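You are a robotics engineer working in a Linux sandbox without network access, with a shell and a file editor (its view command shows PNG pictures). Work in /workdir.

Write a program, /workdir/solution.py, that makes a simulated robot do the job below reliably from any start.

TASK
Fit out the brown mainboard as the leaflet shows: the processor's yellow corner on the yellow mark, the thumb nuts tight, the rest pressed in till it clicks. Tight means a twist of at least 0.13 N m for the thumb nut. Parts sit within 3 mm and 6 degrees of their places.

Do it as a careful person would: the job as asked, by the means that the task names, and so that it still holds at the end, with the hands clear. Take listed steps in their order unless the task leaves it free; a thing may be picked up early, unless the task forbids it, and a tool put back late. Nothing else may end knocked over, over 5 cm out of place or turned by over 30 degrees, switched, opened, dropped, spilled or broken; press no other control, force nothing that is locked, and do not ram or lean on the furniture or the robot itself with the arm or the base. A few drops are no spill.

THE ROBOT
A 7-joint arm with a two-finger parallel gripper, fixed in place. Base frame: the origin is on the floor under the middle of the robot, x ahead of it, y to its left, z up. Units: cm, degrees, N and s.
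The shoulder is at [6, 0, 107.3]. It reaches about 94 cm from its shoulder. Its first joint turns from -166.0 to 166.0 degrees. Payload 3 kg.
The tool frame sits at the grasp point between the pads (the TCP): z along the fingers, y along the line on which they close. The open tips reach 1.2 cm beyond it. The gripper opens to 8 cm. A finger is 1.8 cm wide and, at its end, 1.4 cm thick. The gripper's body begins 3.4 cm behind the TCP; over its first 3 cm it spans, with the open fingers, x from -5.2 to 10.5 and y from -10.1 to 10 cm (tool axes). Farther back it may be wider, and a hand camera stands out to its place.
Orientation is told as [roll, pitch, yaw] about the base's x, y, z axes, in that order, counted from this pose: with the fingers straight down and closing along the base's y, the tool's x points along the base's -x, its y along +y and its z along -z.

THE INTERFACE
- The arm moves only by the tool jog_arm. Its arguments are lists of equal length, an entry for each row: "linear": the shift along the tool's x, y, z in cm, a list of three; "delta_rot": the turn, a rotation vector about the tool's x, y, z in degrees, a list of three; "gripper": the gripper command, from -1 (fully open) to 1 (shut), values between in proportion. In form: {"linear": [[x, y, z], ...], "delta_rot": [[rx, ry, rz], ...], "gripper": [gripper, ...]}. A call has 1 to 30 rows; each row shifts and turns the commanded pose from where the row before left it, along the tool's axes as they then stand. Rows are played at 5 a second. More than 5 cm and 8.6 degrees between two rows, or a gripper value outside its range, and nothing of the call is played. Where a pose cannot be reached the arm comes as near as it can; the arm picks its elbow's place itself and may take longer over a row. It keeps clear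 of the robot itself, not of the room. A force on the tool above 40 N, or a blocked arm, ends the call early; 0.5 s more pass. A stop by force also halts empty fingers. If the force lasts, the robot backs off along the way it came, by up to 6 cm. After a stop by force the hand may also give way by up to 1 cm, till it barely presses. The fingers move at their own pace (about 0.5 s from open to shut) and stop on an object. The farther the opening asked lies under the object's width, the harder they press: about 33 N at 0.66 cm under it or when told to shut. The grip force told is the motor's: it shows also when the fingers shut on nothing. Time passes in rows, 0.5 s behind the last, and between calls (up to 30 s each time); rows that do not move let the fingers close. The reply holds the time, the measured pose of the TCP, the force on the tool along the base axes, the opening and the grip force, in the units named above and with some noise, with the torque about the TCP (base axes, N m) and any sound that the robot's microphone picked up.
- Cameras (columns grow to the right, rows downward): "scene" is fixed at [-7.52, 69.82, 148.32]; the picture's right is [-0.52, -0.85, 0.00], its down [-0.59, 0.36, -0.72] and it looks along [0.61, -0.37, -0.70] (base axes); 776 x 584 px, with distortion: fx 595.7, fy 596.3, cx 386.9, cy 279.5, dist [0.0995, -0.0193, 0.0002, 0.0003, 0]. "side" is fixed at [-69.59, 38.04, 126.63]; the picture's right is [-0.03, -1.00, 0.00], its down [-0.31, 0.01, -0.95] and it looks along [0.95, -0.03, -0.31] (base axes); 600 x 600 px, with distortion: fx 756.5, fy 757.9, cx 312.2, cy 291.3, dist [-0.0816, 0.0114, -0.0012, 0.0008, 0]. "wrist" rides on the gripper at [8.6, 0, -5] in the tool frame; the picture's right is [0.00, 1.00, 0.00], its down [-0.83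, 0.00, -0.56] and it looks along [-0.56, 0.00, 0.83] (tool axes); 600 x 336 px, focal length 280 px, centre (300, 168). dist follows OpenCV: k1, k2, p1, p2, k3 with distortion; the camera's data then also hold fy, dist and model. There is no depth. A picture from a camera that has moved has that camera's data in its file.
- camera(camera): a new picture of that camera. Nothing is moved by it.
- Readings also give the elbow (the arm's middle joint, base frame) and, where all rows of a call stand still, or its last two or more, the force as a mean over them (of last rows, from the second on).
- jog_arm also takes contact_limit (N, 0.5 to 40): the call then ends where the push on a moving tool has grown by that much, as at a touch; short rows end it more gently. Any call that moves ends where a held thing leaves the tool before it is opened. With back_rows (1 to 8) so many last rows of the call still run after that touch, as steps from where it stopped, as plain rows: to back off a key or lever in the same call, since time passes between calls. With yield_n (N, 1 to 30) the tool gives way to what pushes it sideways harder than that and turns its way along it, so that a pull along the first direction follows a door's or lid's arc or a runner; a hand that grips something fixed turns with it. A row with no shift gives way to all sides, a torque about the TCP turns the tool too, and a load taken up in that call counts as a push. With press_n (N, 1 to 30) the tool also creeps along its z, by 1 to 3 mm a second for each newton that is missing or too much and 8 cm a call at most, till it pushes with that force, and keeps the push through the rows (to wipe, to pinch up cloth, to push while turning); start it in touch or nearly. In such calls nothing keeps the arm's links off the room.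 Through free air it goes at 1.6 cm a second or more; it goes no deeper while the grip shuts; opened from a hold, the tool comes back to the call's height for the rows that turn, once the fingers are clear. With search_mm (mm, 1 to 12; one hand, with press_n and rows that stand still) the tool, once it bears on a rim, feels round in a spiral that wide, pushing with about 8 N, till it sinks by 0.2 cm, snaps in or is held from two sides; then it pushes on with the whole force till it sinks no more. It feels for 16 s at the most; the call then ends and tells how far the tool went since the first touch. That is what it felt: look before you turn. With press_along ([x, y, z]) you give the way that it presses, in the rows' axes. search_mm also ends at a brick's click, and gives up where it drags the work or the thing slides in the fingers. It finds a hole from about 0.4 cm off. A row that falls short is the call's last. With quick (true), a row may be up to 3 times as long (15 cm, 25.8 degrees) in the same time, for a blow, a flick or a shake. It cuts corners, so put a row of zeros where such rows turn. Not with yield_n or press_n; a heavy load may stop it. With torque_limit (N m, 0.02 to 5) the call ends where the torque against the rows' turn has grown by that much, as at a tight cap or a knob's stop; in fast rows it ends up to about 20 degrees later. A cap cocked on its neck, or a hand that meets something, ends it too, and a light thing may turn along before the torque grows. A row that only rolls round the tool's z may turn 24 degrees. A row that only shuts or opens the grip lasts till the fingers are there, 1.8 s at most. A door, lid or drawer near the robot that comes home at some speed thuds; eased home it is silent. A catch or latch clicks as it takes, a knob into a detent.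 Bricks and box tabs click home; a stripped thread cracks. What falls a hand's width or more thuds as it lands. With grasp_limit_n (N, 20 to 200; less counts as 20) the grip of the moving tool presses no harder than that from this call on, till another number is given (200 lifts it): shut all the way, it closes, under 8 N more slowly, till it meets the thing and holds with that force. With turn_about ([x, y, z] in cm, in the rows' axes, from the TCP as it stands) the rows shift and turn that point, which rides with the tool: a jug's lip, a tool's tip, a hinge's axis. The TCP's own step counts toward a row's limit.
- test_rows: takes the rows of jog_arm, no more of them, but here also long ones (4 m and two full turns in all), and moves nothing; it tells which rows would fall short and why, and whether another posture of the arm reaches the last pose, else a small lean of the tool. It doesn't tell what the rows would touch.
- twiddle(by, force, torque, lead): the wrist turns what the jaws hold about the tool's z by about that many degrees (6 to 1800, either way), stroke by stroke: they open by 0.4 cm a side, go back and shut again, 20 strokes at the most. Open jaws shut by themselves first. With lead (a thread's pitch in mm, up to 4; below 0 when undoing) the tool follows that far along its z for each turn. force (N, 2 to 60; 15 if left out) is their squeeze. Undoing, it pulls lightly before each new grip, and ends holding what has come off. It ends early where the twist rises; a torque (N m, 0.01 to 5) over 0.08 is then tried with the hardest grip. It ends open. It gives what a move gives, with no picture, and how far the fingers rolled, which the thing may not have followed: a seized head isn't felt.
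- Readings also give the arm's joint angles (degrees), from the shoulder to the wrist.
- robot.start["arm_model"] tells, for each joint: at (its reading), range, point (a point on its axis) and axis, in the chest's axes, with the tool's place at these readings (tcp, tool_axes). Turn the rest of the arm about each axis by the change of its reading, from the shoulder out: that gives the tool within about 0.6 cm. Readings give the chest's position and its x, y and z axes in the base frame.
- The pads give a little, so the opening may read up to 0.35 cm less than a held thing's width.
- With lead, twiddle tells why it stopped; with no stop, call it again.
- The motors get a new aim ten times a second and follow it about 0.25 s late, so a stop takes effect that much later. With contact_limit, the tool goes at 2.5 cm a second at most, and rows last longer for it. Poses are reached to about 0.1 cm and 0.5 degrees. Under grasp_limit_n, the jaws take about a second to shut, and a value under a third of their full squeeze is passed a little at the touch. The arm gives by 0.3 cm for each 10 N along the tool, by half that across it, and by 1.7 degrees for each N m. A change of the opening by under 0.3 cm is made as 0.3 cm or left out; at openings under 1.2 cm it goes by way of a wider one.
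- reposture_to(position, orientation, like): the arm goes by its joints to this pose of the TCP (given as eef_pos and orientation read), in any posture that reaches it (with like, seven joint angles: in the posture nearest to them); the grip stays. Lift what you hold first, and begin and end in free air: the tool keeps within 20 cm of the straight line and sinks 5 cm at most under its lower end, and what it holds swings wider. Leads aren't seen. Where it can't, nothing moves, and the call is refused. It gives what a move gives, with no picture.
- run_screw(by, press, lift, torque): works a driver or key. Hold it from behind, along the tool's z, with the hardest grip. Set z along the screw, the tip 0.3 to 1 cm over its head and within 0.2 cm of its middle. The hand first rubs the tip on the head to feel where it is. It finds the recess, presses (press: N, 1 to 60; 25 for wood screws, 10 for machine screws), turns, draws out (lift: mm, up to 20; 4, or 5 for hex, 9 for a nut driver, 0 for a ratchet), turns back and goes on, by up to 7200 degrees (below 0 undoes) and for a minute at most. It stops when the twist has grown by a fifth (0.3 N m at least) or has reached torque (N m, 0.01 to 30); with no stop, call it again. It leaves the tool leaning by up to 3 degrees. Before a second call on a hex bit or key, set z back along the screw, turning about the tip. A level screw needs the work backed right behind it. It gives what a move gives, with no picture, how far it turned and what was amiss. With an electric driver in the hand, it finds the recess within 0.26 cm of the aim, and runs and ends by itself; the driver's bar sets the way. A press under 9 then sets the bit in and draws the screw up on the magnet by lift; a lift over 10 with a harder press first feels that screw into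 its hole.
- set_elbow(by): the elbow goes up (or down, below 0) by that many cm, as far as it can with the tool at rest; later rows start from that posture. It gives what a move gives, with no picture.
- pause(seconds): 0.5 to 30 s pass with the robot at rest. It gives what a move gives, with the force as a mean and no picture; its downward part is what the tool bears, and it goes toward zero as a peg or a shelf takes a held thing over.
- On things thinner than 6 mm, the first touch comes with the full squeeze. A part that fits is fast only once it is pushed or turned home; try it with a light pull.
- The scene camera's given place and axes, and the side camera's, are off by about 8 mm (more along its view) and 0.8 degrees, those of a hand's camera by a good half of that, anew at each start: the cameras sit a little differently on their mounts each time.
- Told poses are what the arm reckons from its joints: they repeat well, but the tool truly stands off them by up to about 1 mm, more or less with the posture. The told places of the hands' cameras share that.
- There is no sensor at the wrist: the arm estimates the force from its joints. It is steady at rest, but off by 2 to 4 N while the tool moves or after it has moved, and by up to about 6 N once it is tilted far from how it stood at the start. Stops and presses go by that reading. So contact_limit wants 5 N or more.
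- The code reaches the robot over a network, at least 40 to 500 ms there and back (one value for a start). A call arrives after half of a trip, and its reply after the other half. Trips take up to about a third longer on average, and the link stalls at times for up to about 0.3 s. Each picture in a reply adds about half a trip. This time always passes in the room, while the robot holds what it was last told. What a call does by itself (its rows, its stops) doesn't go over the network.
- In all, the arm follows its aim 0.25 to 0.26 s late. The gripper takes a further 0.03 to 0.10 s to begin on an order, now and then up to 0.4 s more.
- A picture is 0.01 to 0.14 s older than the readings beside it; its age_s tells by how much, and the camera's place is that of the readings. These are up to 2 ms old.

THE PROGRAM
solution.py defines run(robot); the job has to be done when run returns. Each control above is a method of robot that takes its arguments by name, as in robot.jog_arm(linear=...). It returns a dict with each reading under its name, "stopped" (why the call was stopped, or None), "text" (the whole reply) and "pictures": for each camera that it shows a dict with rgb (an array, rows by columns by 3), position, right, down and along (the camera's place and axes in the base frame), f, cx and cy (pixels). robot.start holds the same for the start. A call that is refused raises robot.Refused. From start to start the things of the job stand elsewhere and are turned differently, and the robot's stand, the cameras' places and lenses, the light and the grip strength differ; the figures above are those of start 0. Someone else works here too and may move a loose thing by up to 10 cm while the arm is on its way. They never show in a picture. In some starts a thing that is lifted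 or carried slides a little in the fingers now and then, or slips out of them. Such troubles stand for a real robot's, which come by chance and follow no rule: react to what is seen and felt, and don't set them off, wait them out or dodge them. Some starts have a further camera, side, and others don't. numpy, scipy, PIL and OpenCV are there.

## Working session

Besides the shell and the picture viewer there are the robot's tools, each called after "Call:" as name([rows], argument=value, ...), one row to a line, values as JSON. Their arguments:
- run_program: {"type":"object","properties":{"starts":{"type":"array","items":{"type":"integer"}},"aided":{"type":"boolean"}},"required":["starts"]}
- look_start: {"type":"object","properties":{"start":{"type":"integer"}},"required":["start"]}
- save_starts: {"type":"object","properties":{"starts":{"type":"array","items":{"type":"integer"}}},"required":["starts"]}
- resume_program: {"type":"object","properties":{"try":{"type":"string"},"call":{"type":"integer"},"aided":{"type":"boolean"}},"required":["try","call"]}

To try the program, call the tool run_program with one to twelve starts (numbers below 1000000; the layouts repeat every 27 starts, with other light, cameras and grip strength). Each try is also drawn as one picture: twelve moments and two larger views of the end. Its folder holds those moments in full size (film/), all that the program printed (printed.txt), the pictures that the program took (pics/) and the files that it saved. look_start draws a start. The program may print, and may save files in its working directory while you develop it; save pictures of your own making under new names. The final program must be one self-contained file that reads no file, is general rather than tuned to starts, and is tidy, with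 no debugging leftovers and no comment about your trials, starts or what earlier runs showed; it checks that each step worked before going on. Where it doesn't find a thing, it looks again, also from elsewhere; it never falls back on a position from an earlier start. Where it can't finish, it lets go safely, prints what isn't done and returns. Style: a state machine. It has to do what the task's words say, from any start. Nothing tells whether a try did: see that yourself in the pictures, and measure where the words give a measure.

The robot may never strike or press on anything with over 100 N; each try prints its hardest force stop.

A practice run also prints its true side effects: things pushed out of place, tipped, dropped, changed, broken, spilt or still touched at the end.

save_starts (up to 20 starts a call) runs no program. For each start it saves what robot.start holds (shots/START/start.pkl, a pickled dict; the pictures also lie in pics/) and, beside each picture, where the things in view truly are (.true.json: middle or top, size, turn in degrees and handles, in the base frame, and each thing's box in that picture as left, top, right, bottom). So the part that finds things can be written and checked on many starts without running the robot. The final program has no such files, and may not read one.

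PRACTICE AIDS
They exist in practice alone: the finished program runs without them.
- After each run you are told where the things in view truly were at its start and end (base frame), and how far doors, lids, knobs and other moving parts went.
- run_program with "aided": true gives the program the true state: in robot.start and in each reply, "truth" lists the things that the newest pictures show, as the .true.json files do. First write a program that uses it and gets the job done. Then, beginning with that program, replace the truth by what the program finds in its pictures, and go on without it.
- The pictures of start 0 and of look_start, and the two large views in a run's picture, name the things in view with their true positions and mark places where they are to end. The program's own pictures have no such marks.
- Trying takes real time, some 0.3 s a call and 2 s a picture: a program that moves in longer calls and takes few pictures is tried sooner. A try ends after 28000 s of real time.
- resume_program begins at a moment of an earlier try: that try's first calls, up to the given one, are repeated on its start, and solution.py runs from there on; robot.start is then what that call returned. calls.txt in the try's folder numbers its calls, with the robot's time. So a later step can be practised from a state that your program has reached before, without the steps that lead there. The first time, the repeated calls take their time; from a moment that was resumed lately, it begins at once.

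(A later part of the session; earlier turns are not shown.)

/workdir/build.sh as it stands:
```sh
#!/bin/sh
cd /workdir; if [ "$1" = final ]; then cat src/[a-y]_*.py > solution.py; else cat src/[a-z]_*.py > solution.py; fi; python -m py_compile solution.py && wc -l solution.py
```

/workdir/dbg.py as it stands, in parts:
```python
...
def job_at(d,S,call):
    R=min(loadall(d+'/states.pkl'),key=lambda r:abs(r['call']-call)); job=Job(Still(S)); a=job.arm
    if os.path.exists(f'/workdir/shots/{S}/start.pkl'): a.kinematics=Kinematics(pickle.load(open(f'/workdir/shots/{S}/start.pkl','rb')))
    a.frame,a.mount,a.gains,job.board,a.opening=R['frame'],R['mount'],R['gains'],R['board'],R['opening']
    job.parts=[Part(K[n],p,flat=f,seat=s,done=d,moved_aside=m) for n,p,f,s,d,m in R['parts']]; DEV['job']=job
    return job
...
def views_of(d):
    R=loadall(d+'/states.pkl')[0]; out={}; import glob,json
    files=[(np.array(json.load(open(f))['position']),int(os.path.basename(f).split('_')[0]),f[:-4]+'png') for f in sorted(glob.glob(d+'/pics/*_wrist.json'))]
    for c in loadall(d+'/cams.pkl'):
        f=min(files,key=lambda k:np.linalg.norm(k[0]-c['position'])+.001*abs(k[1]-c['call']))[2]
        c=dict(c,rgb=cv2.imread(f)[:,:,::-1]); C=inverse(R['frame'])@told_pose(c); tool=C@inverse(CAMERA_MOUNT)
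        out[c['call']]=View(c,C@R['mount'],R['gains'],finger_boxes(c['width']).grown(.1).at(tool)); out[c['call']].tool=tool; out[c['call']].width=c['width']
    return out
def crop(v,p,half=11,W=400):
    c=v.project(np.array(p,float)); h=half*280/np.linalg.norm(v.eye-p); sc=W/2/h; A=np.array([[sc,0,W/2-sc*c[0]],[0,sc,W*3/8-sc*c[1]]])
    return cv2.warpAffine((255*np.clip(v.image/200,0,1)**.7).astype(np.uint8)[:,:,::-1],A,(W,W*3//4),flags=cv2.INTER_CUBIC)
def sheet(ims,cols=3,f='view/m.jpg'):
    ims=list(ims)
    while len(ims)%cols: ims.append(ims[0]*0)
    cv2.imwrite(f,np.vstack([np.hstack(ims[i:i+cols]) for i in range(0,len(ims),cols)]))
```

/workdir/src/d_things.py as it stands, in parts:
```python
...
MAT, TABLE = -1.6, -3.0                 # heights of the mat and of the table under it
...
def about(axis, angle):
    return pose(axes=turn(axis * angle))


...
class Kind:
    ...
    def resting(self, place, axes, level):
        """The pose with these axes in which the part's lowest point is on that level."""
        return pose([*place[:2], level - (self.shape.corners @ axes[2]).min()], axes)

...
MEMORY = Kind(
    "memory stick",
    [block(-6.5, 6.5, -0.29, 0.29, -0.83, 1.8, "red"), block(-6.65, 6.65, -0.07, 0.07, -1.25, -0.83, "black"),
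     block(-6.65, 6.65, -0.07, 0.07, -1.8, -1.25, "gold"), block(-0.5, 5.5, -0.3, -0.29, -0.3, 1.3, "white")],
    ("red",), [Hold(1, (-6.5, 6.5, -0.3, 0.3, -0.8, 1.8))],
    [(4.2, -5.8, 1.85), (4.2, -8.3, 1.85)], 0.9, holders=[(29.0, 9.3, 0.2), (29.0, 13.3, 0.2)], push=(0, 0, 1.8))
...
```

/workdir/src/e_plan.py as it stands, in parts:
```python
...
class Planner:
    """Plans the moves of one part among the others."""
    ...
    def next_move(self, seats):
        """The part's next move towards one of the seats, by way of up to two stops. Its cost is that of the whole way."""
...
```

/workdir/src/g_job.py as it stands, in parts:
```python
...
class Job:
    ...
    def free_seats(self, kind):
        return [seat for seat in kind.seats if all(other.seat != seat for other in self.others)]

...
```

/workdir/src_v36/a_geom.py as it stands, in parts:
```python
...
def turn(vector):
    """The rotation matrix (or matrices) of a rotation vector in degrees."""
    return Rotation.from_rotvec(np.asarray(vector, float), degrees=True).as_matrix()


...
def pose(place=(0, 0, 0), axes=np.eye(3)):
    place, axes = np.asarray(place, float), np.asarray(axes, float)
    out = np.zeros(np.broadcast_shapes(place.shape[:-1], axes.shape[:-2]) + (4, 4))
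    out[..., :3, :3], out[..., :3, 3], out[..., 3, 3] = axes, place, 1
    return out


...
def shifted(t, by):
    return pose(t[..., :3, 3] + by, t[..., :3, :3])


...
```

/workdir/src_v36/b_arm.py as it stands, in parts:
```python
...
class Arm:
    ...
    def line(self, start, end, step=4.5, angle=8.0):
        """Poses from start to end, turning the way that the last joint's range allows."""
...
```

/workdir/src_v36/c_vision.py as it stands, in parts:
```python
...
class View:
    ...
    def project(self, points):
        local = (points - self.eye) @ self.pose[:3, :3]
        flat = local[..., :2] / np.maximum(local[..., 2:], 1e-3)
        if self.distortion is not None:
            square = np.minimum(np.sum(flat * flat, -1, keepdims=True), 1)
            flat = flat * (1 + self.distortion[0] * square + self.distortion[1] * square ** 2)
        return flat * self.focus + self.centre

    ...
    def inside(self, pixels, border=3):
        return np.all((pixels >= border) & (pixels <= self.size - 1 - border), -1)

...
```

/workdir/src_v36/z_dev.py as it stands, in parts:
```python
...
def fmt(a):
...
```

```bash
cd /workdir && ls runs | tr '\n' ' ' | cut -c1-3000; echo; grep -H "== dropped" runs/01[567]_*/log.txt runs/034_*/log.txt | cut -c1-100; echo; grep -h "!!" runs/01[567]_*/log.txt runs/034_*/log.txt | sed 's/^[0-9]* t[0-9]* *//' | cut -c1-110 | sed 's/[0-9.]\+/N/g' | sort | uniq -c | sort -rn | head -20
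```

```text
003_start5 004_start5 005_start5 006_start5 007_start5 007_start6 008_start0 008_start1 008_start12 008_start13 008_start17 008_start18 008_start2 008_start22 008_start24 008_start26 008_start3 008_start7 009_start5 010_start5 011_start5 012_start5 013_start5 014_start0 014_start12 014_start3 014_start5 015_start0 015_start12 015_start14 015_start3 015_start5 015_start9 016_start27 016_start28 016_start29 016_start34 016_start39 016_start40 016_start42 016_start44 016_start45 016_start49 016_start51 016_start53 017_start31 017_start33 017_start35 017_start37 017_start38 017_start43 017_start46 017_start47 017_start48 017_start50 017_start52 017_start72 018_start50 019_start50 020_start50 021_start50 022_start47 023_start47 024_start47 025_start47 026_start52 027_start52 028_start52 029_start52 030_start52 031_start47 032_start52 033_start47 034_start54 034_start55 034_start58 034_start62 034_start63 034_start64 034_start70 034_start71 034_start74 034_start77 034_start78 034_start79 035_start77 036_start77 

runs/016_start34/log.txt:60 t150  == dropped square heat sink
runs/016_start34/log.txt:369 t848  == dropped memory stick
runs/016_start39/log.txt:295 t763  == dropped orange fan
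runs/016_start42/log.txt:260 t603  == dropped thumb nut
runs/016_start51/log.txt:183 t360  == dropped finned cooler
runs/017_start35/log.txt:36 t100  == dropped processor
runs/017_start38/log.txt:201 t412  == dropped thumb nut
runs/017_start47/log.txt:36 t105  == dropped processor
runs/017_start47/log.txt:437 t1060  == dropped memory stick
runs/017_start47/log.txt:457 t1116  == dropped memory stick
runs/017_start50/log.txt:395 t876  == dropped graphics card
runs/034_start54/log.txt:34 t106  == dropped processor
runs/034_start54/log.txt:54 t153  == dropped processor
runs/034_start54/log.txt:294 t648  == dropped thumb nut
runs/034_start54/log.txt:351 t808  == dropped thumb nut
runs/034_start64/log.txt:34 t108  == dropped processor
runs/034_start74/log.txt:156 t330  == dropped blue drive
runs/034_start74/log.txt:493 t1181  == dropped network card
runs/034_start78/log.txt:200 t369  == dropped thumb nut
runs/034_start78/log.txt:600 t1269  == dropped network card
runs/034_start79/log.txt:96 t223  == dropped square heat sink

    143 !! stopped: the twist at the wrist rose to the torque asked for
     59 !! stopped in row N: the force on the tool passed its limit at N N (the readings are from after the stop); th
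     25 !! stopped in row N: the held thing left the tool; the commanded pose is now the measured one
      4 !! heard: thud
      2 !! stopped in row N: the force on the tool passed its limit at N N (the readings are from after the stop); t
      2 !! heard: thud, thud
      1 !! stopped in row N: it sank and bears again, or is held from two sides; the commanded pose is now the measur
```

```bash
cd /workdir && cat dbg.py; cat t40.py; sed -n 365,400p runs/016_start34/log.txt | cut -c1-220; cat src/f_find.py | sed -n 55,275p
```

```text
"""helpers: load a job from a states.pkl entry"""
import sys,os,pickle
exec(compile(open('/workdir/solution.py').read(),'solution.py','exec'))
K={k.name:k for k in KINDS}
def loadall(f):
    out=[]
    with open(f,'rb') as g:
        while True:
            try: out.append(pickle.load(g))
            except EOFError: return out
class Still:
    class Refused(Exception): pass
    def __init__(s,S): s.start=pickle.load(open(f'/workdir/shots/{S%27}/start.pkl','rb'))
def job_at(d,S,call):
    R=min(loadall(d+'/states.pkl'),key=lambda r:abs(r['call']-call)); job=Job(Still(S)); a=job.arm
    if os.path.exists(f'/workdir/shots/{S}/start.pkl'): a.kinematics=Kinematics(pickle.load(open(f'/workdir/shots/{S}/start.pkl','rb')))
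    a.frame,a.mount,a.gains,job.board,a.opening=R['frame'],R['mount'],R['gains'],R['board'],R['opening']
    job.parts=[Part(K[n],p,flat=f,seat=s,done=d,moved_aside=m) for n,p,f,s,d,m in R['parts']]; DEV['job']=job
    return job
def put(arm,T):
    T=arm.frame@T; j=arm.kinematics.solve(T[None])[0][0]
    arm.reply=dict(arm.reply,**{'eef_pos':T[:3,3].tolist(),'orientation':Rotation.from_matrix(T[:3,:3]@DOWN.T).as_euler('xyz',True).tolist(),'joint angles':j.tolist()})
def views_of(d):
    R=loadall(d+'/states.pkl')[0]; out={}; import glob,json
    files=[(np.array(json.load(open(f))['position']),int(os.path.basename(f).split('_')[0]),f[:-4]+'png') for f in sorted(glob.glob(d+'/pics/*_wrist.json'))]
    for c in loadall(d+'/cams.pkl'):
        f=min(files,key=lambda k:np.linalg.norm(k[0]-c['position'])+.001*abs(k[1]-c['call']))[2]
        c=dict(c,rgb=cv2.imread(f)[:,:,::-1]); C=inverse(R['frame'])@told_pose(c); tool=C@inverse(CAMERA_MOUNT)
        out[c['call']]=View(c,C@R['mount'],R['gains'],finger_boxes(c['width']).grown(.1).at(tool)); out[c['call']].tool=tool; out[c['call']].width=c['width']
    return out
def crop(v,p,half=11,W=400):
    c=v.project(np.array(p,float)); h=half*280/np.linalg.norm(v.eye-p); sc=W/2/h; A=np.array([[sc,0,W/2-sc*c[0]],[0,sc,W*3/8-sc*c[1]]])
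    return cv2.warpAffine((255*np.clip(v.image/200,0,1)**.7).astype(np.uint8)[:,:,::-1],A,(W,W*3//4),flags=cv2.INTER_CUBIC)
def sheet(ims,cols=3,f='view/m.jpg'):
    ims=list(ims)
    while len(ims)%cols: ims.append(ims[0]*0)
    cv2.imwrite(f,np.vstack([np.hstack(ims[i:i+cols]) for i in range(0,len(ims),cols)]))
from dbg import *
import time
for d,S,call in (('017_start47',20,368),('017_start52',25,314),('017_start72',18,325),('016_start51',24,457),('016_start40',13,325)):
    j=job_at('runs/'+d,S,call)
    mem=sorted([p for p in j.parts if p.kind is MEMORY],key=lambda p:-p.pose[1,3])
    print(d,j.arm.shoulder,j.arm.kinematics.span)
    for k,p in enumerate(mem):
        j.part=p; t=time.time()
        m=Planner(j.arm,p,j.others,j.board).next_move(j.free_seats(p.kind))
        print('  ',k,fmt(m),'spare %.2f'%j.arm.spare_reach(m.tool),round(time.time()-t),'s')
        p.seat=j.seat_at(m.end); p.pose=j.board@pose(p.seat); p.done=True
    colour: float = 0.0                 # how far its colours agree, from -1 to 1
    merit: float = -1.0                 # for choosing between poses

    @property
    def sure(self):
        return self.support > 0.45 and self.support + 0.5 * self.colour > 0.7

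    def rank(self):
        return self.merit + self.sure


class Search:
    """Looks for one kind of part in some views, leaving out what the boxes of known things cover. With old
    views, which may show parts that have gone since, it keeps near a pose."""

    def __init__(self, kind, views, known, near=None):
        self.kind, self.views, self.blockers = kind, views, known + HOLDERS + SHEET
        self.masks = [1.0 - (view.covered(known.grown(0.1)) | view.covered(view.fingers.grown(0.15))) for view in views]
        if near is not None:
            around = kind.body.grown(1 + 0.5 * kind.radius).at(near)
            self.masks = [mask * view.covered(around) for mask, view in zip(self.masks, views)]

    def trust(self):
        """For each view and pixel, how much a suitable colour counts: less on the scenery and in wide patches."""
        maps = []
        for view in self.views:
            suits = np.float32(view.evidence[::4, ::4, NAMES.index(self.kind.keys[0])] > 0.25)
            reach = 1.5 * self.kind.radius * view.focus[0] / max(1.2 * (view.eye[2] - MAT), 8)
            wide = cv2.resize(cv2.GaussianBlur(suits, None, reach / 4), tuple(view.size))
            maps.append((1 - 0.6 * view.covered(DECOYS)) * np.minimum(1.2 - wide, 1))
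        return maps

    def colour_score(self, poses, count, rough=False):
        """For each pose, the evidence summed over the surface that the views show, and that surface."""
        shape = self.kind.shape
        points, faces, area = shape.patches
        area, points, faces = area * max(len(points) / count, 1), points[:count], faces[:count]
        points, normals = (np.float32(p @ poses[:, :3, :3].transpose(0, 2, 1)) for p in (points, shape.normals[faces]))
        points += poses[:, None, :3, 3]
        score, shown = np.zeros((2, len(poses)))
        for n, (view, mask) in enumerate(zip(self.views, self.masks)):
            k = np.flatnonzero(view.inside(view.project(poses[:, :3, 3]), -120))
            pixels = view.project(points[k])
            weights = area * np.maximum(np.sum(unit(view.eye - points[k]) * normals[k], 2), 0) * view.inside(pixels, 0)
            column, row = np.moveaxis(np.clip(pixels + 0.5, 0, view.size - 1).astype(int), 2, 0)
            weights *= mask[row, column] * ~((points[k, :, 2] < MAT - 0.4) & (ground_height(view.on_level(pixels, MAT)) > TABLE))
            values = view.evidence[row, column, shape.colours[faces]]
            if rough:
                values = np.where(values > 0, values * self.trust[n][row, column], 0.6 * values)
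            score[k] += np.sum(weights * values, 1)
            shown[k] += weights.sum(1)
        return score, shown

    def rating(self, poses, count):
        """The colour score, less what speaks against a part's being there."""
        x, y = poses[:, :2, 3].T
        lift = np.minimum(self.kind.clearance(poses), 6)
        score = self.colour_score(poses, count, rough=True)[0]
        score -= np.abs(score) * (0.02 * np.abs(lift) + 0.15 * np.maximum(-0.15 - lift, 0))
        return np.where((BENCH[0] < x) & (x < BENCH[1]) & (BENCH[2] < y) & (y < BENCH[3]), score, -np.inf)

    def proposals(self, count, flat):
        """Poses on the ground that put one of the part's key colours on a pixel of that colour."""
        kind, out = self.kind, [np.zeros((0, 4, 4))]
        points, faces, _ = kind.shape.patches
        for key, (view, mask, trust) in itertools.product(kind.keys, zip(self.views, self.masks, self.trust)):
            chance = (np.maximum(view.evidence[..., NAMES.index(key)] - 0.4, 0) * mask * trust ** 2).ravel()
            n = int(min(count / len(kind.keys) / len(self.views), 20 * chance.sum()))
            if n:
                pixels = np.array(np.divmod(RANDOM.choice(len(chance), n, p=chance / chance.sum()), view.size[0])).T
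                axes = CUBE[RANDOM.integers(24, size=n)] if flat else Rotation.random(n, RANDOM).as_matrix()
                axes[:n // 4] = np.eye(3)
                axes = turn(Z * RANDOM.uniform(0, 360, (n, 1))) @ axes
                spots = RANDOM.choice(points[kind.shape.colours[faces] == NAMES.index(key)], n)
                spots = (axes @ spots[..., None])[..., 0]
                level, low = np.full(n, MAT), (kind.outline @ axes[:, 2].T).min(0)
                for _ in range(2):
                    places = view.on_level(pixels[:, ::-1], (level - low + spots[:, 2])[:, None]) - spots
                    level = ground_height(places)
                out.append(pose(places, axes))
        return np.concatenate(out)

    def distinct(self, poses, count, most, share=-1e6):
        """The best poses, down to a share of the top rating, leaving out those that are like a better one."""
        scores = self.rating(poses, count)
        order, kept = np.argsort(-scores)[:1500], []
        while len(order) and len(kept) < most and scores[order[0]] > share * (abs(scores.max()) + 1e-3):
            kept.append(order[0])
            twins = (poses[order[0]] @ self.kind.twins)[:, :3, :3].reshape(-1, 9)
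            cosine = ((poses[order, :3, :3].reshape(-1, 9) @ twins.T).max(1) - 1) / 2
            apart = np.linalg.norm(poses[order, :3, 3] - poses[order[0], :3, 3], axis=1)
            order = order[(apart > 0.35 * self.kind.radius) | (cosine < np.cos(np.radians(30)))]
        return poses[kept]

    def climb(self, poses, flat):
        """Moves each pose to where its colours agree best, by random steps whose spread follows the good ones."""
        free = np.repeat([0.4 + 0.1 * self.kind.radius, 16], 3) * ([1, 1, 0, 0, 0, 1] if flat else 1)
        tries, rounds = (16, 9) if flat else (36, 16)
        spread, each = np.tile(np.eye(6), (len(poses), 1, 1)), np.arange(len(poses))[:, None]
        for _ in range(rounds if len(poses) else 0):
            draws = RANDOM.normal(size=(len(poses), tries, 6)) @ np.linalg.cholesky(spread).transpose(0, 2, 1)
            draws[:, 0] = 0
            steps = draws * free
            turns = turn(steps[..., 3:].reshape(-1, 3)).reshape(-1, tries, 3, 3)
            tried = pose(poses[:, None, :3, 3] + steps[..., :3], turns @ poses[:, None, :3, :3])
            good = np.argsort(-self.rating(tried.reshape(-1, 4, 4), 160).reshape(-1, tries), 1)[:, :tries // 4]
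            poses, draws = tried[each[:, 0], good[:, 0]], draws[each, good]
            spread = 0.35 * spread + 0.5 * draws.transpose(0, 2, 1) @ draws / good.shape[1]
        return poses

    def candidates(self, flat, seeds):
        """The poses that suit the colours best, with those of the first one's other turns that do as well."""
        poses = self.climb(np.concatenate([self.distinct(self.proposals(5000, flat), 80, 16 if flat else 8), seeds]), flat)
        for first in self.distinct(poses, 600, 1):
            others = pose(first[:3, 3], first[:3, :3] @ CUBE)
            if flat:
                others = np.array([self.kind.resting(first[:3, 3], t[:3, :3], ground_height(first[:3, 3])) for t in others])
            poses = np.concatenate([poses, self.climb(self.distinct(others, 200, 12 if flat else 6), flat)])
        return self.distinct(poses, 600, 8 if flat else 5, 0.55)

    def discs(self):
        """Poses of the cell, lying flat, where the views show the most of a rim of its size."""
        step, radius = 0.125, 1.0
        grid = np.dstack(np.meshgrid(np.arange(*BENCH[:2], step), np.arange(*BENCH[2:], step), 0.0))
        grid[..., 2] = ground_height(grid) + 0.2
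        around = level_grid(0 * Z, 1.5, step) @ [1, 1j, 0]
        ring = np.exp(-((np.abs(around) - radius) / step) ** 2) * np.exp(2j * np.angle(around))
        scores, counts = np.zeros((2, *grid.shape[:2]))
        for view, mask in zip(self.views, self.masks):
            pixels = view.project(grid)
            light = shade(view.sample(pixels))[0]
            slope = cv2.Sobel(light, -1, 1, 0) + 1j * cv2.Sobel(light, -1, 0, 1)
            seen = view.inside(pixels) * view.sample(pixels, mask)
            rims = seen * slope ** 2 / (np.abs(slope) ** 2 + 0.15 ** 2)
            scores += seen * (cv2.filter2D(rims.real, -1, ring.real) + cv2.filter2D(rims.imag, -1, ring.imag))
            counts += seen
        scores /= counts + 0.7
        peaks = np.flatnonzero(scores == cv2.dilate(scores, np.ones((9, 9))))
        spots = grid.reshape(-1, 3)[peaks[np.argsort(-scores.ravel()[peaks])[:8]]]
        return [CELL.resting(spot, turn(X * 90), ground_height(spot)) for spot in spots]

    def mark_score(self, place):
        """From -1 to 1: whether the pictures show gold where the part's contacts or its mark are to be seen."""
        shape, gold, score, total = self.kind.shape, NAMES.index("gold"), 0.0, 0.3
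        points, faces, area = shape.patches
        points, normals = points[shape.colours[faces] == gold], shape.normals[faces[shape.colours[faces] == gold]]
        for view in self.views if len(points) and self.kind is not NUT else ():
            eye, spots = apply(inverse(place), view.eye), apply(place, points)
            seen = (view.clear(spots) & (shape.cast(eye, points - eye)[0] > 0.998)
                    & (self.blockers.cast(view.eye, spots - view.eye) > 0.99))
            weights = (area * np.sum(unit(eye - points) * normals, 1) * 20 ** 2 / (eye @ eye))[seen]
            column, row = view.project(spots[seen]).round().astype(int).T
            score, total = score + weights @ view.evidence[row, column, gold], total + weights.sum()
        return score / total

    def fin_score(self, place):
        """From -1 to 1: whether the pictures show stripes on just those faces where the fins are seen."""
        shape, score, total = self.kind.shape, 0.0, 1e-6
        points, faces, _ = shape.patches
        points, normals = points[shape.finned[faces]], shape.normals[faces[shape.finned[faces]]]
        points = points * (1 - 0.2 * (1 - np.abs(normals)))
        for view, normal in itertools.product(self.views, np.r_[np.eye(3), -np.eye(3)]):
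            on_face = apply(place, points[normals @ normal > 0.9][:200])
            on_face = on_face[view.clear(on_face) & (self.blockers.cast(view.eye, on_face - view.eye) > 0.99)]
            sight = view.eye - place[:3, 3]
            facing = unit(sight) @ place[:3, :3] @ normal
            if len(on_face) > 10 and facing > 0.2:
                pairs = [[view.project(on_face + s * axis) for s in (0.08, -0.08)]
                         for axis in place[:3, :3].T[np.abs(normal) < 0.5]]
                across, along = (np.abs(np.subtract(*shade(view.sample(np.array(pair)))[0])).mean() for pair in pairs)
                stripes = (across - along) / (across + along + 0.08)
                pixels = np.linalg.norm(np.subtract(*pairs[0]), axis=1).mean()
                least = np.clip(0.35 * (pixels - 1.2), 0, 0.3) * (1 - 0.5 * abs(normal[1]))     # if there are fins
                lit = np.clip(view.sample(np.array(pairs[0])).mean() / 25 - 0.4, 0.05, 1)
                weight = lit * len(on_face) * facing / (sight @ sight)
                score += weight * (least - abs(stripes) if abs(normal[0]) > 0.5 or normal[2] < -0.5 else stripes - least)
                total += weight
        return score / total

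    def by_fins(self, place, doubt=0.03):
        """Of the poses in which the part has this outline, the one that suits the fins that are seen."""
        if not self.kind.shape.finned.any():
            return place
        alike = self.kind.alike
        scores = [self.fin_score(t) + 0.05 * t[2, 2] for t in place @ alike] + doubt * (np.trace(alike, 0, 1, 2) > 3.9)
        return place @ alike[np.argmax(scores)]

    def judge(self, place, flat, reaches):
        """Fits the part's edges from a pose, and tells how well all agrees there."""
        views = [view for view in self.views if view.inside(view.project(place[:3, 3]), -40)]
        views = sorted(views, key=lambda view: np.linalg.norm(view.eye - place[:3, 3]))[:4]
        if not views:
            return Sighting(place)
        fit = fit_edges(self.kind.shape, place, views, FLAT if flat else FREE, reaches=reaches, blockers=self.blockers)
        (score,), (shown,) = self.colour_score(fit.pose[None], 1500)
        support, colour = fit.support * fit.count / (fit.count + 3), score / (shown + 0.5)
        details = 0.5 * self.fin_score(fit.pose) if self.kind.shape.finned.any() else 0.25 * self.mark_score(fit.pose)
        likely = 0.12 * flat + 0.03 * place[2, 2] + 0.1 * min(place[2, 2], 0)
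        merit = support + 0.6 * colour + details + 0.15 * np.log(shown + 0.5) + likely
        return Sighting(fit.pose, flat, support, colour, merit)

    def confirm(self, place, flat):
        """The best sighting at about a pose."""
        return max((self.judge(place, flat, reaches) for reaches in ((3, 2, 2), (6, 3, 2), (12, 6, 3, 2))),
                   key=Sighting.rank)

    def best(self, hints=()):
        """The likeliest sighting. Hints are sightings that may still hold."""
        flat = self.candidates(True, np.zeros((0, 4, 4)))
        free = self.candidates(False, np.concatenate([flat[:4], np.reshape([hint.pose for hint in hints], (-1, 4, 4))]))
        found = [self.confirm(hint.pose, hint.flat) for hint in hints]
        for sighting in found:
            sighting.merit += 0.12
        found += [self.judge(place, True, (6, 3, 2)) for place in [*flat, *(self.discs() if self.kind is CELL else ())]]
        found += [self.judge(place, False, (8, 5, 3, 2)) for place in free]
        best = max(found, key=Sighting.rank, default=Sighting(np.eye(4)))
        flipped = [self.judge(place, best.flat and place[2, :3] @ best.pose[2, :3] > 0.9, (5, 3, 2))
                   for place in best.pose @ self.kind.flips]
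        best = max([best] + flipped, key=Sighting.rank)
        return dataclasses.replace(best, pose=self.by_fins(best.pose))
```

```bash
cd /workdir && grep -n -A14 "dropped memory" runs/016_start34/log.txt | cut -c1-200 | head -40; grep -n "==" runs/034_start71/log.txt | sed -n 22,50p | cut -c1-80; ls runs/034_start71/film runs/034_start71/pics | head -30
```

```text
250:369 t848  == dropped memory stick
251-369 t848  == search memory stick
252-376 t865 #79 sight [sup 0.98 col 0.56 m 2.20 flat  at [29.   9.3  0.1] up [-0. -0.  1.]] memory stick
253-380 t874 #80 sight [sup 0.95 col 0.52 m 2.25 flat  at [29.   9.3  0.2] up [ 0. -0.  1.]] memory stick
254-380 t874  == choose memory stick
255-380 t874  plan memory stick cost 2.6 roll 0 w 0.6 at [-2.87  0.    1.43] lean 23 yaw 90 -> seat [ 4.2 -8.3  1.8] lean 23 yaw 90
256-380 t874  == approach memory stick
257-382 t883 #81 hover [sup 0.92 col 0.91 m 1.92 flat  at [29.   9.3  0.2] up [ 0. -0.  1.]] d [-0.02 -0.    0.01]r[ 0.  -0.  -0.1]
258-382 t883  hover2 [sup 0.94 col 0.55 m 2.26 flat  at [29.   9.3  0.2] up [ 0. -0.  1.]] d [-0.01 -0.01  0.  ]r[-0.1 -0.  -0.1]
259-382 t883  == take memory stick
260-386 t892  shut 0.55 0.60 [ 0.21  0.5  -1.2 ] [-0.04 -0.03  0.02]r[-0.   0.1  0. ]
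261-387 t894  == carry memory stick
262-389 t897 #82 in hand [sup 0.94 n 76 at [ 4.24 -8.35  4.38]] d [ 0.06 -0.02  0.17]r[ 0. -0. -0.] 0 0.94 0.55
263-389 t897 #83 board [sup 0.76 n 299 at [ 0.08 -0.04 -0.02]] d [ 0.08 -0.04 -0.02]r[ 0.  -0.  -0.2] 0.76 0.77
264-389 t897  == insert memory stick
63:76 t183  == take narrow heat sink
65:80 t194  == lift narrow heat sink
67:81 t197  == carry narrow heat sink
70:83 t202  == set_down narrow heat sink
72:90 t211  == choose narrow heat sink
74:90 t211  == approach narrow heat sink
77:92 t219  == take narrow heat sink
79:96 t226  == lift narrow heat sink
81:97 t229  == carry narrow heat sink
83:100 t237  == set_down narrow heat sink
85:107 t245  == choose narrow heat sink
87:107 t245  == approach narrow heat sink
90:109 t250  == take narrow heat sink
92:113 t258  == lift narrow heat sink
94:114 t261  == carry narrow heat sink
97:116 t269  == insert narrow heat sink
100:125 t281  == release narrow heat sink
101:129 t286  == choose narrow heat sink
103:129 t286  == approach coin cell
106:132 t302  == take coin cell
108:137 t311  == lift coin cell
110:138 t314  == carry coin cell
112:140 t317  == carry coin cell
114:142 t319  == carry coin cell
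116:144 t321  == carry coin cell
119:146 t323  == insert coin cell
122:164 t346  == release coin cell
125:170 t352  == press coin cell
126:170 t352  == search coin cell
runs/034_start71/film:
00_0s.png
01_22s.png
02_47s.png
03_107s.png
04_137s.png
05_162s.png
06_205s.png
07_250s.png
08_317s.png
09_394s.png
10_466s.png
11_557s.png

runs/034_start71/pics:
000_scene.json
000_scene.png
000_side.json
000_side.png
000_wrist.json
000_wrist.png
001_scene.json
001_scene.png
004_wrist.json
004_wrist.png
006_wrist.json
006_wrist.png
009_wrist.json
009_wrist.png
012_wrist.json
```

```bash
cd /workdir && ./build.sh && cat > t52.py <<'E'
from dbg import *
import time
def leaning(kind,x,wall_y,top,s,half,thick,drop=0.0):
    """leans back towards +y on an edge at (wall_y, top); slope s"""
    ax=turn(X*(s-90)); p=kind.resting([x,0],ax,MAT)
    # back face passes through the edge
    n=ax@Y; d=(np.array([x,wall_y,top])-p[:3,3])@n-thick
    return shifted(p,Y*d/n[1])
if __name__=='__main__':
  for d,S,call in (('016_start34',7,340),('017_start47',20,368),('017_start52',25,314),('016_start40',13,325)):
    j=job_at('runs/'+d,S,call)
    mem=[p for p in j.parts if p.kind is MEMORY]
    mem[0].seat=MEMORY.seats[0]; mem[0].pose=j.board@pose(mem[0].seat); mem[0].done=True
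    j.part=p=mem[1]; print(d,j.arm.shoulder)
    for s in (48,55,62):
        p.pose=leaning(MEMORY,29,8.65,0.55,s,1.8,0.29); p.flat=False; t=time.time()
        m=Planner(j.arm,p,j.others,j.board).next_move(j.free_seats(p.kind))
        print('  ',s,p.pose[:3,3],fmt(m),round(time.time()-t),'s')
E
OMP_NUM_THREADS=1 python t52.py
```

```text
2258 solution.py
016_start34 [ -9.28 -63.78  32.29]
   48 [29.    7.57 -0.22] NONE 0 s
   55 [29.    7.85 -0.09] cost 29.7 skew (0, 21) w 0.6 at [-3.75  0.    1.91] lean 36 yaw 108 -> seat [ 4.2 -8.3  1.8] lean 38 yaw 90 0 s
   62 [29.    8.04  0.02] cost 19.2 skew (0, 21) w 0.6 at [-2.96  0.    1.65] lean 22 yaw 99 -> seat [ 4.2 -8.3  1.8] lean 23 yaw 90 1 s
017_start47 [-14.16 -63.81  32.27]
   48 [29.    7.57 -0.22] NONE 0 s
   55 [29.    7.85 -0.09] cost 48.7 skew (0, 21) w 0.6 at [-2.31  0.    2.27] lean 48 yaw 116 -> seat [ 4.2 -8.3  1.8] lean 52 yaw 90 0 s
   62 [29.    8.04  0.02] cost 29.1 skew (0, 21) w 0.6 at [-3.75  0.    1.91] lean 35 yaw 106 -> seat [ 4.2 -8.3  1.8] lean 38 yaw 90 1 s
017_start52 [ -9.22 -63.82  32.26]
   48 [29.    7.57 -0.22] NONE 0 s
   55 [29.    7.85 -0.09] cost 29.8 skew (0, 21) w 0.6 at [-3.75  0.    1.91] lean 36 yaw 108 -> seat [ 4.2 -8.3  1.8] lean 38 yaw 90 0 s
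   62 [29.    8.04  0.02] cost 19.3 skew (0, 21) w 0.6 at [-2.96  0.    1.65] lean 22 yaw 99 -> seat [ 4.2 -8.3  1.8] lean 23 yaw 90 1 s
016_start40 [  0.93 -63.76  32.31]
   48 [29.    7.57 -0.22] cost 29.6 skew (0, 21) w 0.6 at [-2.43  0.    1.93] lean 38 yaw 110 -> seat [ 4.2 -8.3  1.8] lean 38 yaw 90 0 s
   55 [29.    7.85 -0.09] cost 15.3 skew (0, 21) w 0.6 at [-0.46  0.    1.61] lean 24 yaw 101 -> seat [ 4.2 -8.3  1.8] lean 23 yaw 90 1 s
   62 [29.    8.04  0.02] cost 11.8 skew (0, 21) w 0.6 at [-0.12  0.    1.42] lean 10 yaw 93 -> seat [ 4.2 -8.3  1.8] lean 8 yaw 90 1 s
```

```bash
cd /workdir && cat > t53.py <<'E'
from t52 import *
def mirrored(kind,x,wall_y,top,s,half,thick):
    return about(Z,180)@leaning(kind,-x,-wall_y,top,s,half,thick)
if __name__=='__main__':
  for d,S,call in (('016_start34',7,340),('017_start47',20,368),('017_start52',25,314),('016_start40',13,325)):
    j=job_at('runs/'+d,S,call)
    mem=[p for p in j.parts if p.kind is MEMORY]
    mem[0].seat=MEMORY.seats[0]; mem[0].pose=j.board@pose(mem[0].seat); mem[0].done=True
    j.part=p=mem[1]; print(d,j.arm.shoulder)
    for s in (42,48,55,62):
        p.pose=mirrored(MEMORY,29,9.95,0.55,s,1.8,0.29); p.flat=False; t=time.time()
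        m=Planner(j.arm,p,j.others,j.board).next_move(j.free_seats(p.kind))
        print('  ',s,p.pose[:3,3],fmt(m),round(time.time()-t),'s')
    for side in (1,-1):
      for xy,yaw in (((22,2),10),((28,-3),80),((5,-9.5),0)):
        p.pose=MEMORY.resting(xy,turn(Z*yaw)@turn(X*90*side),MAT if xy[0]>13 else 1.14); p.flat=True; t=time.time()
        m=Planner(j.arm,p,j.others,j.board).next_move(j.free_seats(p.kind))
        print('   flat',side,xy,fmt(m), None if m.end is None else m.end[:3,2],round(time.time()-t),'s')
E
OMP_NUM_THREADS=1 python t53.py
```

```text
016_start34 [ -9.28 -63.78  32.29]
   42 [29.   11.38 -0.34] cost 27.3 skew (0, 21) w 0.6 at [3.45 0.   2.06] lean 27 yaw -90 -> seat [ 4.2 -8.3  1.8] lean 0 yaw 90 3 s
   48 [29.   11.03 -0.22] cost 12.3 skew (0, 21) w 0.6 at [-0.   0.   1.7] lean 21 yaw -90 -> seat [ 4.2 -8.3  1.8] lean 0 yaw 90 4 s
   55 [29.   10.75 -0.09] cost 7.5 skew (0, 0) w 0.6 at [3.25 0.   2.62] lean 36 yaw -88 -> seat [ 4.2 -8.3  1.8] lean 8 yaw 90 4 s
   62 [29.   10.56  0.02] cost 4.0 skew (0, 0) w 0.6 at [2.3  0.   1.58] lean 28 yaw -90 -> seat [ 4.2 -8.3  1.8] lean 0 yaw 90 0 s
   flat 1 (22, 2) NONE None 0 s
   flat 1 (28, -3) NONE None 0 s
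   flat 1 (5, -9.5) NONE None 5 s
   flat -1 (22, 2) NONE None 0 s
   flat -1 (28, -3) NONE None 0 s
   flat -1 (5, -9.5) NONE None 5 s
017_start47 [-14.16 -63.81  32.27]
   42 [29.   11.38 -0.34] cost 23.5 skew (0, 21) w 0.6 at [-0.    0.    2.06] lean 27 yaw -90 -> seat [ 4.2 -8.3  1.8] lean 0 yaw 90 2 s
   48 [29.   11.03 -0.22] cost 11.3 skew (0, 14) w 0.6 at [-0.   0.   1.7] lean 28 yaw -90 -> seat [ 4.2 -8.3  1.8] lean 0 yaw 90 3 s
   55 [29.   10.75 -0.09] cost 5.4 skew (0, 0) w 0.6 at [-0.   0.   2.3] lean 35 yaw -90 -> seat [ 4.2 -8.3  1.8] lean 0 yaw 90 0 s
   62 [29.   10.56  0.02] cost 2.8 skew (0, 0) w 0.6 at [0.15 0.   1.66] lean 29 yaw -92 -> seat [ 4.2 -8.3  1.8] lean 7 yaw 90 0 s
   flat 1 (22, 2) NONE None 9 s
   flat 1 (28, -3) NONE None 7 s
   flat 1 (5, -9.5) NONE None 6 s
   flat -1 (22, 2) NONE None 9 s
   flat -1 (28, -3) NONE None 7 s
   flat -1 (5, -9.5) NONE None 5 s
017_start52 [ -9.22 -63.82  32.26]
   42 [29.   11.38 -0.34] cost 22.2 skew (0, 21) w 0.6 at [-0.    0.    2.06] lean 27 yaw -90 -> seat [ 4.2 -8.3  1.8] lean 0 yaw 90 3 s
   48 [29.   11.03 -0.22] cost 10.3 skew (0, 14) w 0.6 at [-0.   0.   1.7] lean 28 yaw -90 -> seat [ 4.2 -8.3  1.8] lean 0 yaw 90 4 s
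   55 [29.   10.75 -0.09] cost 5.9 skew (0, 0) w 0.6 at [-0.   0.   2.3] lean 35 yaw -90 -> seat [ 4.2 -8.3  1.8] lean 0 yaw 90 0 s
   62 [29.   10.56  0.02] cost 2.5 skew (0, 0) w 0.6 at [-0.    0.    1.58] lean 28 yaw -90 -> seat [ 4.2 -8.3  1.8] lean 0 yaw 90 0 s
   flat 1 (22, 2) NONE None 8 s
   flat 1 (28, -3) NONE None 7 s
   flat 1 (5, -9.5) NONE None 5 s
   flat -1 (22, 2) NONE None 8 s
   flat -1 (28, -3) NONE None 7 s
   flat -1 (5, -9.5) NONE None 5 s
016_start40 [  0.93 -63.76  32.31]
   42 [29.   11.38 -0.34] cost 22.8 skew (0, 21) w 0.6 at [-0.    0.    2.06] lean 27 yaw -90 -> seat [ 4.2 -8.3  1.8] lean 0 yaw 90 3 s
   48 [29.   11.03 -0.22] cost 11.0 skew (0, 14) w 0.6 at [-0.   0.   1.7] lean 28 yaw -90 -> seat [ 4.2 -8.3  1.8] lean 0 yaw 90 4 s
   55 [29.   10.75 -0.09] cost 6.4 skew (0, 7) w 0.6 at [-0.15  0.    1.66] lean 29 yaw -87 -> seat [ 4.2 -8.3  1.8] lean 8 yaw 90 4 s
   62 [29.   10.56  0.02] cost 2.7 skew (0, 0) w 0.6 at [-0.15  0.    1.66] lean 29 yaw -88 -> seat [ 4.2 -8.3  1.8] lean 8 yaw 90 0 s
   flat 1 (22, 2) cost 2.0 skew (0, 0) w 3.6 at [-3.45  1.05  0.  ] lean 0 yaw 100 -> spot [29.  10.6  0.8] lean 0 yaw 90 [ 0. -1.  0.] 0 s
   flat 1 (28, -3) cost 2.1 skew (0, 0) w 3.6 at [-3.45  1.05  0.  ] lean 0 yaw -10 -> spot [29.  10.6  0.8] lean 0 yaw -90 [ 0. -1.  0.] 0 s
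   flat 1 (5, -9.5) cost 13.8 skew (-19, 0) w 3.6 at [5.74 1.05 0.  ] lean 0 yaw 71 -> spot [29.  12.   0.8] lean 0 yaw -90 [0. 1. 0.] 5 s
   flat -1 (22, 2) cost 2.2 skew (0, 0) w 3.6 at [ 3.45 -1.05  0.  ] lean 0 yaw -80 -> spot [29.  10.6  0.8] lean 0 yaw 90 [ 0. -1.  0.] 0 s
   flat -1 (28, -3) cost 2.0 skew (0, 0) w 3.6 at [ 3.45 -1.05  0.  ] lean 0 yaw -10 -> spot [29.  10.6  0.8] lean 0 yaw 90 [ 0. -1.  0.] 0 s
   flat -1 (5, -9.5) cost 13.1 skew (-19, 0) w 3.6 at [ 5.74 -1.05  0.  ] lean 0 yaw 71 -> spot [29.  10.6  0.8] lean 0 yaw -90 [ 0. -1.  0.] 5 s
```

```bash
cd /workdir && cat > t54.py <<'E'
from dbg import *
import glob
c=[]
for d in ('runs/034_start74','runs/034_start78','runs/017_start47','runs/034_start54','runs/034_start55'):
    V=views_of(d)
    for k,v in V.items():
        p=np.array([22.5,9.3,-.3])
        if v.inside(v.project(p),25): c.append((np.linalg.norm(v.eye-p),d,k,v))
c.sort(key=lambda t:t[0])
ims=[]
for dist,d,k,v in c[:9]:
    print(round(dist,1),d,k,v.eye); ims.append(crop(v,[22.8,9.3,-.5],3.2,400))
sheet(ims)
E
OMP_NUM_THREADS=1 python t54.py
```

```text
9.3 runs/034_start55 181 [22.91  4.79  7.83]
14.6 runs/017_start47 437 [29.25  9.71 12.66]
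14.7 runs/034_start54 464 [24.7  13.09 13.68]
14.8 runs/034_start54 512 [26.91  9.41 13.8 ]
15.0 runs/034_start74 421 [27.33  9.05 13.86]
15.1 runs/034_start74 383 [24.83 12.93 14.22]
15.4 runs/034_start55 360 [29.59 13.3  12.73]
15.5 runs/017_start47 370 [27.39  9.59 14.37]
15.6 runs/017_start47 450 [27.1   9.57 14.56]
```

View /workdir/view/m.jpg

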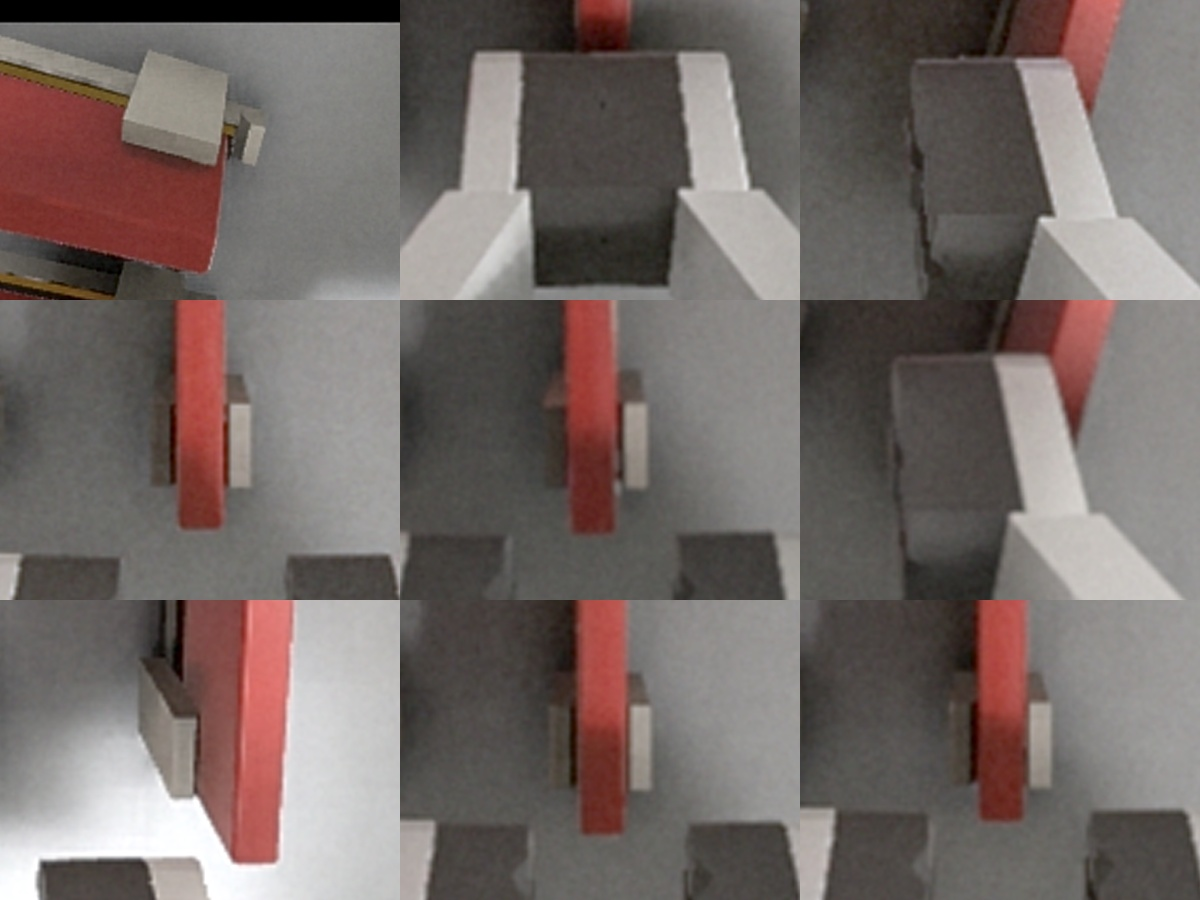

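```bash
cd /workdir && cat > t55.py <<'E'
from dbg import *
def draw(v,p,half,boxes,W=600):
    c=v.project(np.array(p,float)); h=half*280/np.linalg.norm(v.eye-p); sc=W/2/h; A=np.array([[sc,0,W/2-sc*c[0]],[0,sc,W*3/8-sc*c[1]]])
    im=crop(v,p,half,W)
    for b in boxes:
        C=np.array(list(itertools.product(b[0:2],b[2:4],b[4:6])),float); px=v.project(C)@A[:,:2].T+A[:,2]
        for i,k in itertools.combinations(range(8),2):
            if bin(i^k).count('1')==1: cv2.line(im,tuple((px[i]*16).astype(int).tolist()),tuple((px[k]*16).astype(int).tolist()),(0,255,0),1,cv2.LINE_AA,4)
    return im
if __name__=='__main__':
    B=[(22.8,24.0,8.67,8.93,MAT,0.55),(22.8,24.0,9.67,9.93,MAT,0.55),(21.95,22.2,8.95,9.65,MAT,-0.5)]
    V=views_of('runs/034_start55'); W=views_of('runs/017_start47')
    sheet([draw(v,[22.8,9.3,-.5],2.6,B) for v in (V[181],V[360],W[370],W[450])],2)
E
OMP_NUM_THREADS=1 python t55.py
```

```text
(no output)
```

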